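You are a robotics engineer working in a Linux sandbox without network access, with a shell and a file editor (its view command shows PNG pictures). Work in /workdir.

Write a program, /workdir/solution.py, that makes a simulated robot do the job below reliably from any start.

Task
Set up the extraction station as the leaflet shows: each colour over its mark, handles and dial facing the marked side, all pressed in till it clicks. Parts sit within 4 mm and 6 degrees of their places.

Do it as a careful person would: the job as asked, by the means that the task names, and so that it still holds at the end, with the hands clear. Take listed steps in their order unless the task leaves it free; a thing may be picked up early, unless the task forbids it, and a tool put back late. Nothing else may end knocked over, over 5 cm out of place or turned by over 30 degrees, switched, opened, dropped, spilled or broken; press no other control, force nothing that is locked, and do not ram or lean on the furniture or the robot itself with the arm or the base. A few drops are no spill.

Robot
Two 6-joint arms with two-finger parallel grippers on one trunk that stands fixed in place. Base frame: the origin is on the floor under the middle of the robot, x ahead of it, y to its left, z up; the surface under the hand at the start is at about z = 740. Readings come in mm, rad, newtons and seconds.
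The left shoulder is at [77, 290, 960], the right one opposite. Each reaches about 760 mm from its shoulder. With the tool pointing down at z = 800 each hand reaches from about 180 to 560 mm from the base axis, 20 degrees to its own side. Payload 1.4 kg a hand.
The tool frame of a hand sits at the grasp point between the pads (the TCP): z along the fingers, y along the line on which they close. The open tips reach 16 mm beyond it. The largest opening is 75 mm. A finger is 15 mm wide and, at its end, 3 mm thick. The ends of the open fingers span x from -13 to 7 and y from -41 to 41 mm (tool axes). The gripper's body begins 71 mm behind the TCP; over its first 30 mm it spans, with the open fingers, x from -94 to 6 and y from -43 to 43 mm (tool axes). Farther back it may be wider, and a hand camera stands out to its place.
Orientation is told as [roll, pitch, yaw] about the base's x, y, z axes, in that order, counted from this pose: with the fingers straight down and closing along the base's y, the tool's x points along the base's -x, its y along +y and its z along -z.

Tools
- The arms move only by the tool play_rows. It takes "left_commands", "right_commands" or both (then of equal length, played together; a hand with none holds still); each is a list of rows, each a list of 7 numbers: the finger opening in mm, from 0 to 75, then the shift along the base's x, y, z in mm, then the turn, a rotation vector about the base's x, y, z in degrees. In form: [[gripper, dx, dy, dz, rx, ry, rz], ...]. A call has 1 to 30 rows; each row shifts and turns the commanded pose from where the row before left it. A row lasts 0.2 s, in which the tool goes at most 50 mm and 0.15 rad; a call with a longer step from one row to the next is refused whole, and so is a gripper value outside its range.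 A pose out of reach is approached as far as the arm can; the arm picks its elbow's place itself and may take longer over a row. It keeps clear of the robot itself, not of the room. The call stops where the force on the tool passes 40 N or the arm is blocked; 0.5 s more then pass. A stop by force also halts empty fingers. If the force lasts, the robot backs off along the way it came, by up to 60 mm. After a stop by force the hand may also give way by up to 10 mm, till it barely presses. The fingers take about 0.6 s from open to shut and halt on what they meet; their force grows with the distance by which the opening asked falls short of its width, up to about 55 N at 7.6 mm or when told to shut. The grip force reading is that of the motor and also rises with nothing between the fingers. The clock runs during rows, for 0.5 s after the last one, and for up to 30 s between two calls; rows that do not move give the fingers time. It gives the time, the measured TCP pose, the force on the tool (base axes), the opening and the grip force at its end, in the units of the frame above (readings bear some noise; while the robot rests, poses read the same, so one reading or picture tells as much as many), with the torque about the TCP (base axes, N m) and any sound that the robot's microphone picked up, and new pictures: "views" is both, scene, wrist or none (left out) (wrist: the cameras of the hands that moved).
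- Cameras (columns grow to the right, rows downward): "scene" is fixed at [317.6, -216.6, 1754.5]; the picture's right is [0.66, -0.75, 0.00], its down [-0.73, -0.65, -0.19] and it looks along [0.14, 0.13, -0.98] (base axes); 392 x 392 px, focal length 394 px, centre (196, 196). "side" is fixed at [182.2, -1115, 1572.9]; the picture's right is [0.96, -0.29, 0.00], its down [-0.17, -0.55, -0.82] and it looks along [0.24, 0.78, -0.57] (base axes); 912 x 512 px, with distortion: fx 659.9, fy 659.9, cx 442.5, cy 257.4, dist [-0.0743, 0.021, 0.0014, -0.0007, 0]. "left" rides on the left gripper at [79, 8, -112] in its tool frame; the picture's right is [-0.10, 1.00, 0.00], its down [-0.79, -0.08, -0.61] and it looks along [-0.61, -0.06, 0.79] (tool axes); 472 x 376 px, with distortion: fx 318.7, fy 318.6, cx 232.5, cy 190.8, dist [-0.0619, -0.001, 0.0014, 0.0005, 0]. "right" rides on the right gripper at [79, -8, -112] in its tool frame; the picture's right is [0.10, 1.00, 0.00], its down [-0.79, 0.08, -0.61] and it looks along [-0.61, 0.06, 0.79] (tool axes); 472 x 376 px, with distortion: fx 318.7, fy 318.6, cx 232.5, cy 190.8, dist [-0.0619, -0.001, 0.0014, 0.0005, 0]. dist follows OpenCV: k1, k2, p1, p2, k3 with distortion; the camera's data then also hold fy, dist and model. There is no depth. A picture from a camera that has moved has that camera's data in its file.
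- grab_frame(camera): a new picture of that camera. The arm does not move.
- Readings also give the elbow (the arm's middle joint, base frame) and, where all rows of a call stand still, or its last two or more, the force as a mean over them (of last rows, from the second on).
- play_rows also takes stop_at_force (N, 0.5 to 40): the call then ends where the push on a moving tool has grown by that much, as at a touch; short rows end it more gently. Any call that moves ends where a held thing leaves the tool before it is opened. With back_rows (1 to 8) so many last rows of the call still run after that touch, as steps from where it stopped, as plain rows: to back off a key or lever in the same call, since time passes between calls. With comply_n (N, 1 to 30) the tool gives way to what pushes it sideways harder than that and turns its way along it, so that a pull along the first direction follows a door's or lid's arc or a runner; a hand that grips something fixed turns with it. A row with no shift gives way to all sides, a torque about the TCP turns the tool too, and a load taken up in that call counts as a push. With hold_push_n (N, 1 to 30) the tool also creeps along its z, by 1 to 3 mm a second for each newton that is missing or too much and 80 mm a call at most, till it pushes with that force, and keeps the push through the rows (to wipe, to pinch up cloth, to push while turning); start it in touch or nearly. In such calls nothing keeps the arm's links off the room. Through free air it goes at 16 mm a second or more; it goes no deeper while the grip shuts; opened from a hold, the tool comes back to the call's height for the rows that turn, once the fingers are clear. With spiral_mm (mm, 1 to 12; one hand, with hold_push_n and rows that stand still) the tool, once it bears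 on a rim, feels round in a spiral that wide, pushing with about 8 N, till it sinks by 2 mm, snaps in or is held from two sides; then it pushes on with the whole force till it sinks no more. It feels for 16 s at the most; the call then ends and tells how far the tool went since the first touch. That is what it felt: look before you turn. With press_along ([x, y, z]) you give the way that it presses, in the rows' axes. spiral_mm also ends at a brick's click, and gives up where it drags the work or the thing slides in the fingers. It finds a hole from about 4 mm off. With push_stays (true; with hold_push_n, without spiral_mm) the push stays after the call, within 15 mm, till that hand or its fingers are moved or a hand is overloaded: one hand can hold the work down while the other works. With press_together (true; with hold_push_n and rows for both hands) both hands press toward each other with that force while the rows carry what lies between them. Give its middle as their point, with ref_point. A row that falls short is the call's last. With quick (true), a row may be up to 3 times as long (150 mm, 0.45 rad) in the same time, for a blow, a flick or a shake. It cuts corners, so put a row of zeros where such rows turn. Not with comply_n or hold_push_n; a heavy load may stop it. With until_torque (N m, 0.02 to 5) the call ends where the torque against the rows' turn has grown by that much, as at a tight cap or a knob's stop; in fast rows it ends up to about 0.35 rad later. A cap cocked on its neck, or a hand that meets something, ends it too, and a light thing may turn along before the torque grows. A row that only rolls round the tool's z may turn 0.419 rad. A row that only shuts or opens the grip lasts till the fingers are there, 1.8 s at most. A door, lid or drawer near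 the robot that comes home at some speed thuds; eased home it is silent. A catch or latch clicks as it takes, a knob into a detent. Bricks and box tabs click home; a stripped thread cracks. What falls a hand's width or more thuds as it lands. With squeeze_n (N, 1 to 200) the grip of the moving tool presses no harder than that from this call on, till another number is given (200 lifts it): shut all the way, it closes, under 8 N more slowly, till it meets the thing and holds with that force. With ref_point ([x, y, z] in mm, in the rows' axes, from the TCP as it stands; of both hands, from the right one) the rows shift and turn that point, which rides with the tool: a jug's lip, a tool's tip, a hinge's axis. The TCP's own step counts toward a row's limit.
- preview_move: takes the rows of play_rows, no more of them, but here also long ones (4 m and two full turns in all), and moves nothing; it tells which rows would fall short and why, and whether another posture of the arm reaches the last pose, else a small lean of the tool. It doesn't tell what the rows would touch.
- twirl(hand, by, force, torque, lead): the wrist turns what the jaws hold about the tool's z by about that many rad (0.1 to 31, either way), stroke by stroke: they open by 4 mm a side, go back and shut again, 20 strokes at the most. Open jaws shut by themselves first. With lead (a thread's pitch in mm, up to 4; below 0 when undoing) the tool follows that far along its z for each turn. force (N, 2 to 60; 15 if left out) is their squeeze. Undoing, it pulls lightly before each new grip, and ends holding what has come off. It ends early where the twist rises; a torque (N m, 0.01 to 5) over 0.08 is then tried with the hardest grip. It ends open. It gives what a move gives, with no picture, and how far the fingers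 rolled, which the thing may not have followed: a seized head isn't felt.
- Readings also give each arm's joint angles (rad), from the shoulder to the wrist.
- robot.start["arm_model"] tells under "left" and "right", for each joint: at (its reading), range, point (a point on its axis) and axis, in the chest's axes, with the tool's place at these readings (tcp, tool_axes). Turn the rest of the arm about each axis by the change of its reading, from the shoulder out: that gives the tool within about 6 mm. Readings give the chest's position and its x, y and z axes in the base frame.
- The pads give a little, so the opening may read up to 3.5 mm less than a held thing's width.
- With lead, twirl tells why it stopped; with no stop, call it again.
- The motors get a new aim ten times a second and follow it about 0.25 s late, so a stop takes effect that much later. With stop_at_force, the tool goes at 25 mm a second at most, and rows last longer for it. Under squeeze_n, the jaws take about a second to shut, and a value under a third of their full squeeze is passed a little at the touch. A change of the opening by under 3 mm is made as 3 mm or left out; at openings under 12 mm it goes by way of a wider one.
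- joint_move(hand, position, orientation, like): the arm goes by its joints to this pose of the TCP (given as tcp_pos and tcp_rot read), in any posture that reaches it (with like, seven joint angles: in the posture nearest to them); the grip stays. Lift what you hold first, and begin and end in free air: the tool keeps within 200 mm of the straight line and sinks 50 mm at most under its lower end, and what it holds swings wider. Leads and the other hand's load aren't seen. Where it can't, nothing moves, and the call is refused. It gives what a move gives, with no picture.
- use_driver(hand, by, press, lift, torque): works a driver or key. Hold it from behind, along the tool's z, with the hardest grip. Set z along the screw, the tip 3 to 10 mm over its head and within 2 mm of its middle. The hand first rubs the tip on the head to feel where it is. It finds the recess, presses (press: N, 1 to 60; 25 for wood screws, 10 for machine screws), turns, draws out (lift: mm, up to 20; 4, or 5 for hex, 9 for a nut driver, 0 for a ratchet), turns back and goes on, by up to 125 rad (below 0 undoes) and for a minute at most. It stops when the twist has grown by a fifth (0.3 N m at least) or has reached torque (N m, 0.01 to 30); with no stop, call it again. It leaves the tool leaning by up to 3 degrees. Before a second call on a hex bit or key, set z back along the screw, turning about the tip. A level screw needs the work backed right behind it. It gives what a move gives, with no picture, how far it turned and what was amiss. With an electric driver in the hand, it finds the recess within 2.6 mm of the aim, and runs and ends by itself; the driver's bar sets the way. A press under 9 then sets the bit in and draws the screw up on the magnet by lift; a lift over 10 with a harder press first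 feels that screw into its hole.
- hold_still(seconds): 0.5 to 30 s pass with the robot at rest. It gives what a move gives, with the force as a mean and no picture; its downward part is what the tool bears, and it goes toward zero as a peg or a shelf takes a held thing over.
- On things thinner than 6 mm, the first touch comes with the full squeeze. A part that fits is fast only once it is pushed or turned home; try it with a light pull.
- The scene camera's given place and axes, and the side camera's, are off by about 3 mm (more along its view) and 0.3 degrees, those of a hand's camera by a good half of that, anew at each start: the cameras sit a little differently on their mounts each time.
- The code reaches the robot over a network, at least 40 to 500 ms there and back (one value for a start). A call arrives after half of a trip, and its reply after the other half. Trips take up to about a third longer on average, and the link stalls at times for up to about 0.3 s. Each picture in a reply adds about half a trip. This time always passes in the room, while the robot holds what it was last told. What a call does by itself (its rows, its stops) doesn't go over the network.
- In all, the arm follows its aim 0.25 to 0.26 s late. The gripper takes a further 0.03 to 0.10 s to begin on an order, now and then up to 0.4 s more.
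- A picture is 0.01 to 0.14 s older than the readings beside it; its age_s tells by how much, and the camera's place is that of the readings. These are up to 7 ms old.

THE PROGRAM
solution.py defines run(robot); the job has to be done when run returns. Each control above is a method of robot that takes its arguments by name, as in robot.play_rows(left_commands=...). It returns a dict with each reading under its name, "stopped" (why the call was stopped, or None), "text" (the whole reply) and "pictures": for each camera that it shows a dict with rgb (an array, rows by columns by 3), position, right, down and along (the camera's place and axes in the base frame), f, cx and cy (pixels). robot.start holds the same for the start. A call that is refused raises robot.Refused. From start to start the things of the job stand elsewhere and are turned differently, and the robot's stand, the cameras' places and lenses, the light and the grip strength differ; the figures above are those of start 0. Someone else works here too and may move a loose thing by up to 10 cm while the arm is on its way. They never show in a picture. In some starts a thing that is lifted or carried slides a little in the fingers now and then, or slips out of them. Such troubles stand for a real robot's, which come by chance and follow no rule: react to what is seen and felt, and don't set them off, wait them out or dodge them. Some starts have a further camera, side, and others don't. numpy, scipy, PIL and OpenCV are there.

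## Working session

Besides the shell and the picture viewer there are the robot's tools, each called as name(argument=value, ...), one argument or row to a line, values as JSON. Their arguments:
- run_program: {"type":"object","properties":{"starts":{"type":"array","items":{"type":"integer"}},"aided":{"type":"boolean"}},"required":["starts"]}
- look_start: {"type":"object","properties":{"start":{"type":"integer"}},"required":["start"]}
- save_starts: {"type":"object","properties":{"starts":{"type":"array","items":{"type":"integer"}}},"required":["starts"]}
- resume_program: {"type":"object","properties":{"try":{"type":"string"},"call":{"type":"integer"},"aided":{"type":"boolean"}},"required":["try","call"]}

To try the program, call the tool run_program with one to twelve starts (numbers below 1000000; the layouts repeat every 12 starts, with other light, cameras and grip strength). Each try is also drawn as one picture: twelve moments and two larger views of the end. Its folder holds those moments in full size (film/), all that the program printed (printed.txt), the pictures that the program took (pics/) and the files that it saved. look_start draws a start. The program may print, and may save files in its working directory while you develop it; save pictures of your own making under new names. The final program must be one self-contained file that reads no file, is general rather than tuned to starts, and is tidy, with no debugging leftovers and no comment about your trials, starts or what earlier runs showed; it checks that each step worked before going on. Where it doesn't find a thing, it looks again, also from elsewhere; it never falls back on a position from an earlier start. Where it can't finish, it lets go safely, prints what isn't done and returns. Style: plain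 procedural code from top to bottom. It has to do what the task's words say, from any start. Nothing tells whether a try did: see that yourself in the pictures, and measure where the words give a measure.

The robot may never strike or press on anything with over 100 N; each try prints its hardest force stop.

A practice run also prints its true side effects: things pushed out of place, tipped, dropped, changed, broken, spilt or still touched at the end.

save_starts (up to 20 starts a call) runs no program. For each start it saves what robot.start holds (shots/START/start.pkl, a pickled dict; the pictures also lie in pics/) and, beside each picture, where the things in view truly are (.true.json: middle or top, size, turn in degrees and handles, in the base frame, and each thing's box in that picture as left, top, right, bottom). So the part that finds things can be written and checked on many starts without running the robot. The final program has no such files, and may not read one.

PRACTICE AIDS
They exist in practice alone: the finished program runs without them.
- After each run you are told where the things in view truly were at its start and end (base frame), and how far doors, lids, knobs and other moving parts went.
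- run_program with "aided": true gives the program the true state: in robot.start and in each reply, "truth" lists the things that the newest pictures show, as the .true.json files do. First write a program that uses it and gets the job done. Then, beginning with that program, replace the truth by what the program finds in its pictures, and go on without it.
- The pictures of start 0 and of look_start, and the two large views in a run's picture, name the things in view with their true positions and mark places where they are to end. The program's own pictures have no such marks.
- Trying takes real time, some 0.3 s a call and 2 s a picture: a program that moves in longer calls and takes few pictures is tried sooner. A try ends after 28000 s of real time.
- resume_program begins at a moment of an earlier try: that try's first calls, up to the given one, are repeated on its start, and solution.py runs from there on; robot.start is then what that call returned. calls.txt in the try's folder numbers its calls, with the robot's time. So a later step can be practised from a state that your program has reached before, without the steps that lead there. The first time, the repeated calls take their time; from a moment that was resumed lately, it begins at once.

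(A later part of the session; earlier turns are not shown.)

run_program(
  starts=[2,16,18,19,20,21,22,23,24,25,26,27],
  aided=true,
)

```text
start 2: the program ran to its end; ended at 689 s after 332 calls; force stops 0; side effects: none; picture: runs/026_start2/film.png
truly, at the start (base frame, mm): vacuum tank middle [593.0, -121.0, 786.0], turned -111.0 degrees; collecting rack middle [462.0, -369.0, 780.0], turned -65.0 degrees; tank top middle [674.0, -367.0, 758.0], turned -90.0 degrees; red fraction tube middle [495.0, 103.0, 789.0], turned -84.0 degrees; yellow fraction tube middle [500.0, 59.0, 789.0], turned -84.0 degrees; blue fraction tube middle [491.0, 147.0, 789.0], turned -84.0 degrees; vacuum gauge middle [539.0, 107.0, 788.0], turned -84.0 degrees; red stopcock middle [408.0, 50.0, 775.0], turned -84.0 degrees; red sorbent cartridge middle [456.0, 55.0, 777.0], turned -84.0 degrees; yellow stopcock middle [399.0, 137.0, 775.0], turned -84.0 degrees; yellow sorbent cartridge middle [451.0, 98.0, 777.0], turned -84.0 degrees; blue stopcock middle [403.0, 93.0, 775.0], turned -84.0 degrees; blue sorbent cartridge middle [447.0, 142.0, 777.0], turned -84.0 degrees; cartridge stand middle [473.0, 101.0, 753.0], turned -84.0 degrees; knurled ring nut middle [490.0, 219.0, 765.0], turned -90.0 degrees; stator middle [480.0, 297.0, 751.0], turned -90.0 degrees
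truly, at the end (base frame, mm): vacuum tank middle [388.0, -100.0, 786.0], turned -160.0 degrees; collecting rack middle [395.0, -99.0, 786.0], turned -160.0 degrees; tank top middle [397.0, -98.0, 838.0], turned -160.0 degrees; red fraction tube middle [440.0, -82.0, 787.0], turned -164.0 degrees; yellow fraction tube middle [395.0, -99.0, 787.0], turned -168.0 degrees; blue fraction tube middle [349.0, -115.0, 787.0], turned -161.0 degrees; vacuum gauge middle [290.0, -136.0, 814.0], turned -160.0 degrees; red stopcock middle [441.0, -77.0, 867.0], turned -161.0 degrees; red sorbent cartridge middle [442.0, -81.0, 909.0], turned -163.0 degrees; yellow stopcock middle [396.0, -93.0, 867.0], turned -162.0 degrees; yellow sorbent cartridge middle [397.0, -98.0, 909.0], turned -159.0 degrees; blue stopcock middle [350.0, -110.0, 867.0], turned -160.0 degrees; blue sorbent cartridge middle [352.0, -114.0, 909.0], turned -160.0 degrees; knurled ring nut middle [490.0, 219.0, 765.0], turned -90.0 degrees; cartridge stand middle [473.0, 102.0, 753.0], turned -85.0 degrees; stator middle [480.0, 297.0, 751.0], turned -90.0 degrees
The station is set up.

start 16: the program ran to its end; ended at 625 s after 323 calls; force stops 0; side effects: none; picture: runs/026_start16/film.png
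truly, at the start (base frame, mm): vacuum tank middle [538.0, -139.0, 786.0], turned -92.0 degrees; collecting rack middle [374.0, -381.0, 780.0], turned -122.0 degrees; tank top middle [583.0, -374.0, 758.0], turned -78.0 degrees; red fraction tube middle [560.0, 89.0, 789.0], turned -82.0 degrees; yellow fraction tube middle [566.0, 45.0, 789.0], turned -82.0 degrees; blue fraction tube middle [554.0, 132.0, 789.0], turned -82.0 degrees; vacuum gauge middle [603.0, 95.0, 788.0], turned -82.0 degrees; red stopcock middle [474.0, 33.0, 775.0], turned -82.0 degrees; red sorbent cartridge middle [522.0, 39.0, 777.0], turned -82.0 degrees; yellow stopcock middle [462.0, 120.0, 775.0], turned -82.0 degrees; yellow sorbent cartridge middle [516.0, 83.0, 777.0], turned -82.0 degrees; blue stopcock middle [468.0, 77.0, 775.0], turned -82.0 degrees; blue sorbent cartridge middle [510.0, 127.0, 777.0], turned -82.0 degrees; knurled ring nut middle [440.0, 219.0, 765.0], turned -90.0 degrees; stator middle [430.0, 297.0, 751.0], turned -90.0 degrees; trap column middle [508.0, 270.0, 747.0], turned -90.0 degrees
truly, at the end (base frame, mm): vacuum tank middle [392.0, -122.0, 786.0], turned -161.0 degrees; collecting rack middle [400.0, -121.0, 786.0], turned -161.0 degrees; tank top middle [401.0, -120.0, 838.0], turned -161.0 degrees; red fraction tube middle [446.0, -105.0, 787.0], turned -159.0 degrees; yellow fraction tube middle [400.0, -121.0, 787.0], turned -159.0 degrees; blue fraction tube middle [355.0, -136.0, 787.0], turned -163.0 degrees; vacuum gauge middle [293.0, -155.0, 814.0], turned -158.0 degrees; red stopcock middle [445.0, -100.0, 867.0], turned -161.0 degrees; red sorbent cartridge middle [446.0, -105.0, 909.0], turned -161.0 degrees; yellow stopcock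 middle [400.0, -116.0, 867.0], turned -162.0 degrees; yellow sorbent cartridge middle [401.0, -120.0, 909.0], turned -162.0 degrees; blue stopcock middle [354.0, -131.0, 867.0], turned -160.0 degrees; blue sorbent cartridge middle [355.0, -135.0, 909.0], turned -165.0 degrees; knurled ring nut middle [440.0, 219.0, 765.0], turned -90.0 degrees; stator middle [430.0, 297.0, 751.0], turned -90.0 degrees; trap column middle [508.0, 270.0, 747.0], turned -90.0 degrees
The station is set up.

start 18: the program ran to its end; ended at 513 s after 313 calls; force stops 0; side effects: none; picture: runs/026_start18/film.png
truly, at the start (base frame, mm): vacuum tank middle [583.0, -127.0, 786.0], turned -89.0 degrees; collecting rack middle [456.0, -295.0, 780.0], turned -112.0 degrees; tank top middle [715.0, -328.0, 758.0], turned -100.0 degrees; red fraction tube middle [521.0, 85.0, 789.0], turned -98.0 degrees; yellow fraction tube middle [515.0, 41.0, 789.0], turned -98.0 degrees; blue fraction tube middle [527.0, 128.0, 789.0], turned -98.0 degrees; vacuum gauge middle [564.0, 79.0, 788.0], turned -98.0 degrees; red stopcock middle [423.0, 54.0, 775.0], turned -98.0 degrees; red sorbent cartridge middle [471.0, 47.0, 777.0], turned -98.0 degrees; yellow stopcock middle [435.0, 141.0, 775.0], turned -98.0 degrees; yellow sorbent cartridge middle [477.0, 91.0, 777.0], turned -98.0 degrees; blue stopcock middle [429.0, 97.0, 775.0], turned -98.0 degrees; blue sorbent cartridge middle [483.0, 134.0, 777.0], turned -98.0 degrees; cartridge stand middle [499.0, 88.0, 753.0], turned -98.0 degrees; knurled ring nut middle [540.0, 219.0, 765.0], turned -90.0 degrees; stator middle [530.0, 297.0, 751.0], turned -90.0 degrees
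truly, at the end (base frame, mm): vacuum tank middle [391.0, -97.0, 786.0], turned -157.0 degrees; collecting rack middle [398.0, -95.0, 786.0], turned -157.0 degrees; tank top middle [400.0, -94.0, 838.0], turned -157.0 degrees; red fraction tube middle [443.0, -76.0, 787.0], turned -157.0 degrees; yellow fraction tube middle [398.0, -95.0, 787.0], turned -158.0 degrees; blue fraction tube middle [354.0, -113.0, 787.0], turned -157.0 degrees; vacuum gauge middle [295.0, -138.0, 814.0], turned -158.0 degrees; red stopcock middle [443.0, -71.0, 867.0], turned -157.0 degrees; red sorbent cartridge middle [445.0, -75.0, 909.0], turned -156.0 degrees; yellow stopcock middle [399.0, -90.0, 867.0], turned -158.0 degrees; yellow sorbent cartridge middle [401.0, -94.0, 909.0], turned -158.0 degrees; blue stopcock middle [355.0, -108.0, 867.0], turned -157.0 degrees; blue sorbent cartridge middle [356.0, -113.0, 909.0], turned -157.0 degrees; cartridge stand middle [499.0, 92.0, 753.0], turned -100.0 degrees; knurled ring nut middle [540.0, 219.0, 765.0], turned -90.0 degrees; stator middle [530.0, 297.0, 751.0], turned -90.0 degrees
The station is set up.

start 19: the program ran to its end; ended at 575 s after 314 calls; force stops 0; side effects: none; picture: runs/026_start19/film.png
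truly, at the start (base frame, mm): vacuum tank middle [509.0, -116.0, 786.0], turned -91.0 degrees; collecting rack middle [410.0, -381.0, 780.0], turned -79.0 degrees; tank top middle [568.0, -390.0, 758.0], turned -91.0 degrees; red fraction tube middle [563.0, 100.0, 789.0], turned -92.0 degrees; yellow fraction tube middle [561.0, 56.0, 789.0], turned -92.0 degrees; blue fraction tube middle [564.0, 144.0, 789.0], turned -92.0 degrees; vacuum gauge middle [607.0, 98.0, 788.0], turned -92.0 degrees; red stopcock middle [469.0, 59.0, 775.0], turned -92.0 degrees; red sorbent cartridge middle [517.0, 57.0, 777.0], turned -92.0 degrees; yellow stopcock middle [472.0, 147.0, 775.0], turned -92.0 degrees; yellow sorbent cartridge middle [519.0, 101.0, 777.0], turned -92.0 degrees; blue stopcock middle [470.0, 103.0, 775.0], turned -92.0 degrees; blue sorbent cartridge middle [521.0, 145.0, 777.0], turned -92.0 degrees; knurled ring nut middle [440.0, 219.0, 765.0], turned -90.0 degrees; stator middle [430.0, 297.0, 751.0], turned -90.0 degrees; trap column middle [508.0, 270.0, 747.0], turned -90.0 degrees
truly, at the end (base frame, mm): vacuum tank middle [393.0, -108.0, 786.0], turned -157.0 degrees; collecting rack middle [399.0, -105.0, 786.0], turned -158.0 degrees; tank top middle [402.0, -106.0, 838.0], turned -157.0 degrees; red fraction tube middle [444.0, -86.0, 787.0], turned -159.0 degrees; yellow fraction tube middle [399.0, -105.0, 787.0], turned -158.0 degrees; blue fraction tube middle [355.0, -123.0, 787.0], turned -151.0 degrees; vacuum gauge middle [297.0, -149.0, 814.0], turned -158.0 degrees; red stopcock middle [445.0, -83.0, 867.0], turned -157.0 degrees; red sorbent cartridge middle [447.0, -87.0, 909.0], turned -157.0 degrees; yellow stopcock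 middle [401.0, -102.0, 867.0], turned -158.0 degrees; yellow sorbent cartridge middle [402.0, -106.0, 909.0], turned -157.0 degrees; blue stopcock middle [356.0, -120.0, 867.0], turned -158.0 degrees; blue sorbent cartridge middle [358.0, -124.0, 909.0], turned -158.0 degrees; knurled ring nut middle [440.0, 219.0, 765.0], turned -90.0 degrees; stator middle [430.0, 297.0, 751.0], turned -90.0 degrees; trap column middle [508.0, 270.0, 747.0], turned -90.0 degrees
Trouble with the top: the top is out of reach.
Trouble in backing off: the right hand fell short.
The station is set up.

start 20: the program ran to its end; ended at 678 s after 352 calls; force stops 0; side effects: none; picture: runs/026_start20/film.png
truly, at the start (base frame, mm): vacuum tank middle [575.0, -135.0, 786.0], turned -66.0 degrees; collecting rack middle [429.0, -352.0, 780.0], turned -89.0 degrees; tank top middle [648.0, -390.0, 758.0], turned -78.0 degrees; red fraction tube middle [504.0, 84.0, 789.0], turned -104.0 degrees; yellow fraction tube middle [493.0, 42.0, 789.0], turned -104.0 degrees; blue fraction tube middle [515.0, 127.0, 789.0], turned -104.0 degrees; vacuum gauge middle [547.0, 73.0, 788.0], turned -104.0 degrees; red stopcock middle [404.0, 65.0, 775.0], turned -104.0 degrees; red sorbent cartridge middle [451.0, 53.0, 777.0], turned -104.0 degrees; yellow stopcock middle [426.0, 150.0, 775.0], turned -104.0 degrees; yellow sorbent cartridge middle [462.0, 95.0, 777.0], turned -104.0 degrees; blue stopcock middle [415.0, 107.0, 775.0], turned -104.0 degrees; blue sorbent cartridge middle [473.0, 138.0, 777.0], turned -104.0 degrees; cartridge stand middle [483.0, 90.0, 753.0], turned -104.0 degrees; knurled ring nut middle [490.0, 219.0, 765.0], turned -90.0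 degrees; stator middle [480.0, 297.0, 751.0], turned -90.0 degrees
truly, at the end (base frame, mm): vacuum tank middle [390.0, -106.0, 786.0], turned -159.0 degrees; collecting rack middle [397.0, -104.0, 786.0], turned -159.0 degrees; tank top middle [399.0, -103.0, 838.0], turned -159.0 degrees; red fraction tube middle [441.0, -87.0, 787.0], turned -158.0 degrees; yellow fraction tube middle [397.0, -104.0, 787.0], turned -158.0 degrees; blue fraction tube middle [352.0, -121.0, 787.0], turned -160.0 degrees; vacuum gauge middle [293.0, -143.0, 814.0], turned -157.0 degrees; red stopcock middle [442.0, -81.0, 867.0], turned -158.0 degrees; red sorbent cartridge middle [444.0, -86.0, 909.0], turned -160.0 degrees; yellow stopcock middle [398.0, -99.0, 867.0], turned -158.0 degrees; yellow sorbent cartridge middle [399.0, -103.0, 909.0], turned -159.0 degrees; blue stopcock middle [353.0, -116.0, 867.0], turned -159.0 degrees; blue sorbent cartridge middle [355.0, -120.0, 909.0], turned -160.0 degrees; knurled ring nut middle [490.0, 219.0, 765.0], turned -90.0 degrees; cartridge stand middle [484.0, 93.0, 753.0], turned -106.0 degrees; stator middle [480.0, 297.0, 751.0], turned -90.0 degrees
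Trouble with the top: the top is out of reach.
The station is set up.

start 21: the program ran to its end; ended at 577 s after 334 calls; force stops 0; side effects: none; picture: runs/026_start21/film.png
truly, at the start (base frame, mm): vacuum tank middle [612.0, -122.0, 786.0], turned -124.0 degrees; collecting rack middle [432.0, -243.0, 780.0], turned -85.0 degrees; tank top middle [631.0, -380.0, 758.0], turned -102.0 degrees; red fraction tube middle [538.0, 98.0, 789.0], turned -84.0 degrees; yellow fraction tube middle [543.0, 54.0, 789.0], turned -84.0 degrees; blue fraction tube middle [534.0, 142.0, 789.0], turned -84.0 degrees; vacuum gauge middle [582.0, 103.0, 788.0], turned -84.0 degrees; red stopcock middle [451.0, 44.0, 775.0], turned -84.0 degrees; red sorbent cartridge middle [499.0, 50.0, 777.0], turned -84.0 degrees; yellow stopcock middle [442.0, 132.0, 775.0], turned -84.0 degrees; yellow sorbent cartridge middle [494.0, 93.0, 777.0], turned -84.0 degrees; blue stopcock middle [446.0, 88.0, 775.0], turned -84.0 degrees; blue sorbent cartridge middle [490.0, 137.0, 777.0], turned -84.0 degrees; knurled ring nut middle [490.0, 219.0, 765.0], turned -90.0 degrees; cartridge stand middle [516.0, 96.0, 753.0], turned -84.0 degrees; stator middle [480.0, 297.0, 751.0], turned -90.0 degrees
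truly, at the end (base frame, mm): vacuum tank middle [393.0, -99.0, 786.0], turned -153.0 degrees; collecting rack middle [400.0, -97.0, 786.0], turned -153.0 degrees; tank top middle [402.0, -95.0, 838.0], turned -153.0 degrees; red fraction tube middle [443.0, -75.0, 787.0], turned -152.0 degrees; yellow fraction tube middle [400.0, -97.0, 787.0], turned -156.0 degrees; blue fraction tube middle [357.0, -119.0, 787.0], turned -156.0 degrees; vacuum gauge middle [300.0, -146.0, 814.0], turned -153.0 degrees; red stopcock middle [443.0, -69.0, 867.0], turned -153.0 degrees; red sorbent cartridge middle [445.0, -73.0, 909.0], turned -152.0 degrees; yellow stopcock middle [400.0, -91.0, 867.0], turned -152.0 degrees; yellow sorbent cartridge middle [402.0, -95.0, 909.0], turned -156.0 degrees; blue stopcock middle [357.0, -113.0, 867.0], turned -153.0 degrees; blue sorbent cartridge middle [359.0, -117.0, 909.0], turned -154.0 degrees; knurled ring nut middle [490.0, 219.0, 765.0], turned -90.0 degrees; stator middle [480.0, 297.0, 751.0], turned -90.0 degrees; cartridge stand middle [515.0, 99.0, 753.0], turned -85.0 degrees
The station is set up.

start 22: the program ran to its end; ended at 495 s after 302 calls; force stops 0; side effects: none; picture: runs/026_start22/film.png
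truly, at the start (base frame, mm): vacuum tank middle [548.0, -126.0, 786.0], turned -75.0 degrees; collecting rack middle [417.0, -358.0, 780.0], turned -57.0 degrees; tank top middle [612.0, -374.0, 758.0], turned -91.0 degrees; red fraction tube middle [541.0, 93.0, 789.0], turned -87.0 degrees; yellow fraction tube middle [543.0, 49.0, 789.0], turned -87.0 degrees; blue fraction tube middle [539.0, 136.0, 789.0], turned -87.0 degrees; vacuum gauge middle [585.0, 94.0, 788.0], turned -87.0 degrees; red stopcock middle [451.0, 45.0, 775.0], turned -87.0 degrees; red sorbent cartridge middle [499.0, 47.0, 777.0], turned -87.0 degrees; yellow stopcock middle [447.0, 132.0, 775.0], turned -87.0 degrees; yellow sorbent cartridge middle [497.0, 91.0, 777.0], turned -87.0 degrees; blue stopcock middle [449.0, 88.0, 775.0], turned -87.0 degrees; blue sorbent cartridge middle [495.0, 135.0, 777.0], turned -87.0 degrees; knurled ring nut middle [490.0, 219.0, 765.0], turned -90.0 degrees; cartridge stand middle [519.0, 92.0, 753.0], turned -87.0 degrees; stator middle [480.0, 297.0, 751.0], turned -90.0 degrees
truly, at the end (base frame, mm): vacuum tank middle [386.0, -91.0, 786.0], turned -159.0 degrees; collecting rack middle [393.0, -90.0, 786.0], turned -159.0 degrees; tank top middle [395.0, -88.0, 838.0], turned -159.0 degrees; red fraction tube middle [438.0, -72.0, 787.0], turned -158.0 degrees; yellow fraction tube middle [393.0, -90.0, 787.0], turned -157.0 degrees; blue fraction tube middle [348.0, -107.0, 787.0], turned -159.0 degrees; vacuum gauge middle [288.0, -129.0, 814.0], turned -160.0 degrees; red stopcock middle [438.0, -67.0, 867.0], turned -159.0 degrees; red sorbent cartridge middle [440.0, -71.0, 909.0], turned -159.0 degrees; yellow stopcock middle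 [393.0, -84.0, 867.0], turned -158.0 degrees; yellow sorbent cartridge middle [395.0, -88.0, 909.0], turned -159.0 degrees; blue stopcock middle [349.0, -101.0, 867.0], turned -160.0 degrees; blue sorbent cartridge middle [350.0, -106.0, 909.0], turned -159.0 degrees; knurled ring nut middle [490.0, 219.0, 765.0], turned -90.0 degrees; stator middle [480.0, 297.0, 751.0], turned -90.0 degrees; cartridge stand middle [519.0, 92.0, 753.0], turned -88.0 degrees
The station is set up.

start 23: the program ran to its end; ended at 483 s after 290 calls; force stops 0; side effects: none; picture: runs/026_start23/film.png
truly, at the start (base frame, mm): vacuum tank middle [532.0, -132.0, 786.0], turned -71.0 degrees; collecting rack middle [364.0, -269.0, 780.0], turned -106.0 degrees; tank top middle [572.0, -376.0, 758.0], turned -91.0 degrees; red fraction tube middle [532.0, 96.0, 789.0], turned -89.0 degrees; yellow fraction tube middle [533.0, 52.0, 789.0], turned -89.0 degrees; blue fraction tube middle [531.0, 140.0, 789.0], turned -89.0 degrees; vacuum gauge middle [576.0, 97.0, 788.0], turned -89.0 degrees; red stopcock middle [440.0, 50.0, 775.0], turned -89.0 degrees; red sorbent cartridge middle [489.0, 51.0, 777.0], turned -89.0 degrees; yellow stopcock middle [438.0, 138.0, 775.0], turned -89.0 degrees; yellow sorbent cartridge middle [488.0, 95.0, 777.0], turned -89.0 degrees; blue stopcock middle [439.0, 94.0, 775.0], turned -89.0 degrees; blue sorbent cartridge middle [487.0, 139.0, 777.0], turned -89.0 degrees; knurled ring nut middle [440.0, 219.0, 765.0], turned -90.0 degrees; stator middle [430.0, 297.0, 751.0], turned -90.0 degrees; cartridge stand middle [510.0, 95.0, 753.0], turned -89.0 degrees
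truly, at the end (base frame, mm): vacuum tank middle [394.0, -90.0, 786.0], turned -159.0 degrees; collecting rack middle [400.0, -88.0, 786.0], turned -159.0 degrees; tank top middle [403.0, -88.0, 838.0], turned -159.0 degrees; red fraction tube middle [445.0, -71.0, 787.0], turned -163.0 degrees; yellow fraction tube middle [401.0, -87.0, 787.0], turned -158.0 degrees; blue fraction tube middle [355.0, -104.0, 787.0], turned -157.0 degrees; vacuum gauge middle [296.0, -127.0, 814.0], turned -159.0 degrees; red stopcock middle [446.0, -67.0, 867.0], turned -159.0 degrees; red sorbent cartridge middle [448.0, -71.0, 909.0], turned -159.0 degrees; yellow stopcock middle [401.0, -84.0, 867.0], turned -159.0 degrees; yellow sorbent cartridge middle [403.0, -88.0, 909.0], turned -162.0 degrees; blue stopcock middle [356.0, -101.0, 867.0], turned -160.0 degrees; blue sorbent cartridge middle [358.0, -105.0, 909.0], turned -162.0 degrees; knurled ring nut middle [440.0, 219.0, 765.0], turned -90.0 degrees; stator middle [430.0, 297.0, 751.0], turned -90.0 degrees; cartridge stand middle [509.0, 98.0, 753.0], turned -89.0 degrees
The station is set up.

start 24: the program ran to its end; ended at 563 s after 335 calls; force stops 0; side effects: none; picture: runs/026_start24/film.png
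truly, at the start (base frame, mm): vacuum tank middle [514.0, -146.0, 786.0], turned -114.0 degrees; collecting rack middle [426.0, -401.0, 780.0], turned -84.0 degrees; tank top middle [576.0, -376.0, 758.0], turned -93.0 degrees; red fraction tube middle [546.0, 90.0, 789.0], turned -96.0 degrees; yellow fraction tube middle [541.0, 46.0, 789.0], turned -96.0 degrees; blue fraction tube middle [551.0, 133.0, 789.0], turned -96.0 degrees; vacuum gauge middle [589.0, 85.0, 788.0], turned -96.0 degrees; red stopcock middle [449.0, 56.0, 775.0], turned -96.0 degrees; red sorbent cartridge middle [497.0, 51.0, 777.0], turned -96.0 degrees; yellow stopcock middle [459.0, 144.0, 775.0], turned -96.0 degrees; yellow sorbent cartridge middle [502.0, 95.0, 777.0], turned -96.0 degrees; blue stopcock middle [454.0, 100.0, 775.0], turned -96.0 degrees; blue sorbent cartridge middle [507.0, 138.0, 777.0], turned -96.0 degrees; knurled ring nut middle [440.0, 219.0, 765.0], turned -90.0 degrees; stator middle [430.0, 297.0, 751.0], turned -90.0 degrees; trap column middle [508.0, 270.0, 747.0], turned -90.0 degrees
truly, at the end (base frame, mm): vacuum tank middle [389.0, -94.0, 786.0], turned -154.0 degrees; collecting rack middle [396.0, -92.0, 786.0], turned -154.0 degrees; tank top middle [398.0, -91.0, 838.0], turned -154.0 degrees; red fraction tube middle [439.0, -72.0, 787.0], turned -153.0 degrees; yellow fraction tube middle [396.0, -92.0, 787.0], turned -157.0 degrees; blue fraction tube middle [353.0, -113.0, 787.0], turned -154.0 degrees; vacuum gauge middle [295.0, -140.0, 814.0], turned -153.0 degrees; red stopcock middle [439.0, -66.0, 867.0], turned -153.0 degrees; red sorbent cartridge middle [441.0, -70.0, 909.0], turned -155.0 degrees; yellow stopcock middle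 [396.0, -87.0, 867.0], turned -153.0 degrees; yellow sorbent cartridge middle [398.0, -91.0, 909.0], turned -153.0 degrees; blue stopcock middle [353.0, -108.0, 867.0], turned -153.0 degrees; blue sorbent cartridge middle [355.0, -112.0, 909.0], turned -154.0 degrees; knurled ring nut middle [440.0, 219.0, 765.0], turned -90.0 degrees; stator middle [430.0, 297.0, 751.0], turned -90.0 degrees; trap column middle [508.0, 270.0, 747.0], turned -90.0 degrees
The station is set up.

start 25: the program ran to its end; ended at 568 s after 334 calls; force stops 0; side effects: none; picture: runs/026_start25/film.png
truly, at the start (base frame, mm): vacuum tank middle [544.0, -114.0, 786.0], turned -80.0 degrees; collecting rack middle [384.0, -359.0, 780.0], turned -78.0 degrees; tank top middle [678.0, -353.0, 758.0], turned -80.0 degrees; red fraction tube middle [486.0, 99.0, 789.0], turned -92.0 degrees; yellow fraction tube middle [484.0, 55.0, 789.0], turned -92.0 degrees; blue fraction tube middle [487.0, 143.0, 789.0], turned -92.0 degrees; vacuum gauge middle [529.0, 97.0, 788.0], turned -92.0 degrees; red stopcock middle [391.0, 58.0, 775.0], turned -92.0 degrees; red sorbent cartridge middle [440.0, 56.0, 777.0], turned -92.0 degrees; yellow stopcock middle [395.0, 146.0, 775.0], turned -92.0 degrees; yellow sorbent cartridge middle [442.0, 100.0, 777.0], turned -92.0 degrees; blue stopcock middle [393.0, 102.0, 775.0], turned -92.0 degrees; blue sorbent cartridge middle [443.0, 144.0, 777.0], turned -92.0 degrees; knurled ring nut middle [440.0, 219.0, 765.0], turned -90.0 degrees; cartridge stand middle [464.0, 99.0, 753.0], turned -92.0 degrees; stator middle [430.0, 297.0, 751.0], turned -90.0 degrees
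truly, at the end (base frame, mm): vacuum tank middle [391.0, -106.0, 786.0], turned -160.0 degrees; collecting rack middle [398.0, -105.0, 786.0], turned -160.0 degrees; tank top middle [400.0, -104.0, 838.0], turned -160.0 degrees; red fraction tube middle [443.0, -89.0, 787.0], turned -161.0 degrees; yellow fraction tube middle [397.0, -105.0, 787.0], turned -160.0 degrees; blue fraction tube middle [353.0, -121.0, 787.0], turned -161.0 degrees; vacuum gauge middle [292.0, -141.0, 814.0], turned -160.0 degrees; red stopcock middle [444.0, -83.0, 867.0], turned -159.0 degrees; red sorbent cartridge middle [445.0, -88.0, 909.0], turned -160.0 degrees; yellow stopcock middle [398.0, -100.0, 867.0], turned -159.0 degrees; yellow sorbent cartridge middle [400.0, -104.0, 909.0], turned -159.0 degrees; blue stopcock middle [353.0, -116.0, 867.0], turned -160.0 degrees; blue sorbent cartridge middle [355.0, -120.0, 909.0], turned -161.0 degrees; knurled ring nut middle [440.0, 219.0, 765.0], turned -90.0 degrees; stator middle [430.0, 297.0, 751.0], turned -90.0 degrees; cartridge stand middle [464.0, 106.0, 753.0], turned -95.0 degrees
Trouble with the top: the top is out of reach.
The station is set up.

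start 26: the program ran to its end; ended at 752 s after 375 calls; force stops 0; side effects: none; picture: runs/026_start26/film.png
truly, at the start (base frame, mm): vacuum tank middle [593.0, -121.0, 786.0], turned -111.0 degrees; collecting rack middle [462.0, -369.0, 780.0], turned -65.0 degrees; tank top middle [674.0, -367.0, 758.0], turned -90.0 degrees; red fraction tube middle [495.0, 103.0, 789.0], turned -84.0 degrees; yellow fraction tube middle [500.0, 59.0, 789.0], turned -84.0 degrees; blue fraction tube middle [491.0, 147.0, 789.0], turned -84.0 degrees; vacuum gauge middle [539.0, 107.0, 788.0], turned -84.0 degrees; red stopcock middle [408.0, 50.0, 775.0], turned -84.0 degrees; red sorbent cartridge middle [456.0, 55.0, 777.0], turned -84.0 degrees; yellow stopcock middle [399.0, 137.0, 775.0], turned -84.0 degrees; yellow sorbent cartridge middle [451.0, 98.0, 777.0], turned -84.0 degrees; blue stopcock middle [403.0, 93.0, 775.0], turned -84.0 degrees; blue sorbent cartridge middle [447.0, 142.0, 777.0], turned -84.0 degrees; cartridge stand middle [473.0, 101.0, 753.0], turned -84.0 degrees; knurled ring nut middle [490.0, 219.0, 765.0], turned -90.0 degrees; stator middle [480.0, 297.0, 751.0], turned -90.0 degrees
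truly, at the end (base frame, mm): vacuum tank middle [388.0, -104.0, 786.0], turned -161.0 degrees; collecting rack middle [396.0, -103.0, 786.0], turned -161.0 degrees; tank top middle [397.0, -102.0, 838.0], turned -161.0 degrees; red fraction tube middle [442.0, -87.0, 787.0], turned -160.0 degrees; yellow fraction tube middle [396.0, -103.0, 787.0], turned -161.0 degrees; blue fraction tube middle [351.0, -119.0, 787.0], turned -163.0 degrees; vacuum gauge middle [289.0, -138.0, 814.0], turned -161.0 degrees; red stopcock middle [441.0, -82.0, 867.0], turned -159.0 degrees; red sorbent cartridge middle [443.0, -86.0, 909.0], turned -158.0 degrees; yellow stopcock middle [396.0, -98.0, 867.0], turned -160.0 degrees; yellow sorbent cartridge middle [397.0, -102.0, 909.0], turned -160.0 degrees; blue stopcock middle [351.0, -113.0, 867.0], turned -160.0 degrees; blue sorbent cartridge middle [352.0, -118.0, 909.0], turned -161.0 degrees; knurled ring nut middle [490.0, 219.0, 765.0], turned -90.0 degrees; cartridge stand middle [473.0, 102.0, 753.0], turned -85.0 degrees; stator middle [480.0, 297.0, 751.0], turned -90.0 degrees
The station is set up.

start 27: the program ran to its end; ended at 536 s after 319 calls; force stops 0; side effects: none; picture: runs/026_start27/film.png
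truly, at the start (base frame, mm): vacuum tank middle [528.0, -139.0, 786.0], turned -70.0 degrees; collecting rack middle [438.0, -379.0, 780.0], turned -95.0 degrees; tank top middle [628.0, -372.0, 758.0], turned -76.0 degrees; red fraction tube middle [515.0, 99.0, 789.0], turned -85.0 degrees; yellow fraction tube middle [519.0, 55.0, 789.0], turned -85.0 degrees; blue fraction tube middle [511.0, 143.0, 789.0], turned -85.0 degrees; vacuum gauge middle [559.0, 103.0, 788.0], turned -85.0 degrees; red stopcock middle [427.0, 47.0, 775.0], turned -85.0 degrees; red sorbent cartridge middle [475.0, 51.0, 777.0], turned -85.0 degrees; yellow stopcock middle [419.0, 135.0, 775.0], turned -85.0 degrees; yellow sorbent cartridge middle [471.0, 95.0, 777.0], turned -85.0 degrees; blue stopcock middle [423.0, 91.0, 775.0], turned -85.0 degrees; blue sorbent cartridge middle [467.0, 139.0, 777.0], turned -85.0 degrees; knurled ring nut middle [440.0, 219.0, 765.0], turned -90.0 degrees; stator middle [430.0, 297.0, 751.0], turned -90.0 degrees; cartridge stand middle [493.0, 97.0, 753.0], turned -85.0 degrees
truly, at the end (base frame, mm): vacuum tank middle [386.0, -90.0, 786.0], turned -157.0 degrees; collecting rack middle [393.0, -88.0, 786.0], turned -157.0 degrees; tank top middle [395.0, -87.0, 838.0], turned -157.0 degrees; red fraction tube middle [437.0, -69.0, 787.0], turned -155.0 degrees; yellow fraction tube middle [393.0, -88.0, 787.0], turned -156.0 degrees; blue fraction tube middle [349.0, -107.0, 787.0], turned -157.0 degrees; vacuum gauge middle [290.0, -131.0, 814.0], turned -158.0 degrees; red stopcock middle [438.0, -64.0, 867.0], turned -165.0 degrees; red sorbent cartridge middle [439.0, -68.0, 909.0], turned -156.0 degrees; yellow stopcock middle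 [393.0, -83.0, 867.0], turned -157.0 degrees; yellow sorbent cartridge middle [395.0, -87.0, 909.0], turned -157.0 degrees; blue stopcock middle [349.0, -102.0, 867.0], turned -158.0 degrees; blue sorbent cartridge middle [351.0, -106.0, 909.0], turned -157.0 degrees; knurled ring nut middle [440.0, 219.0, 765.0], turned -90.0 degrees; stator middle [430.0, 297.0, 751.0], turned -90.0 degrees; cartridge stand middle [493.0, 100.0, 753.0], turned -85.0 degrees
Trouble with the top: the top is out of reach.
The station is set up.
```

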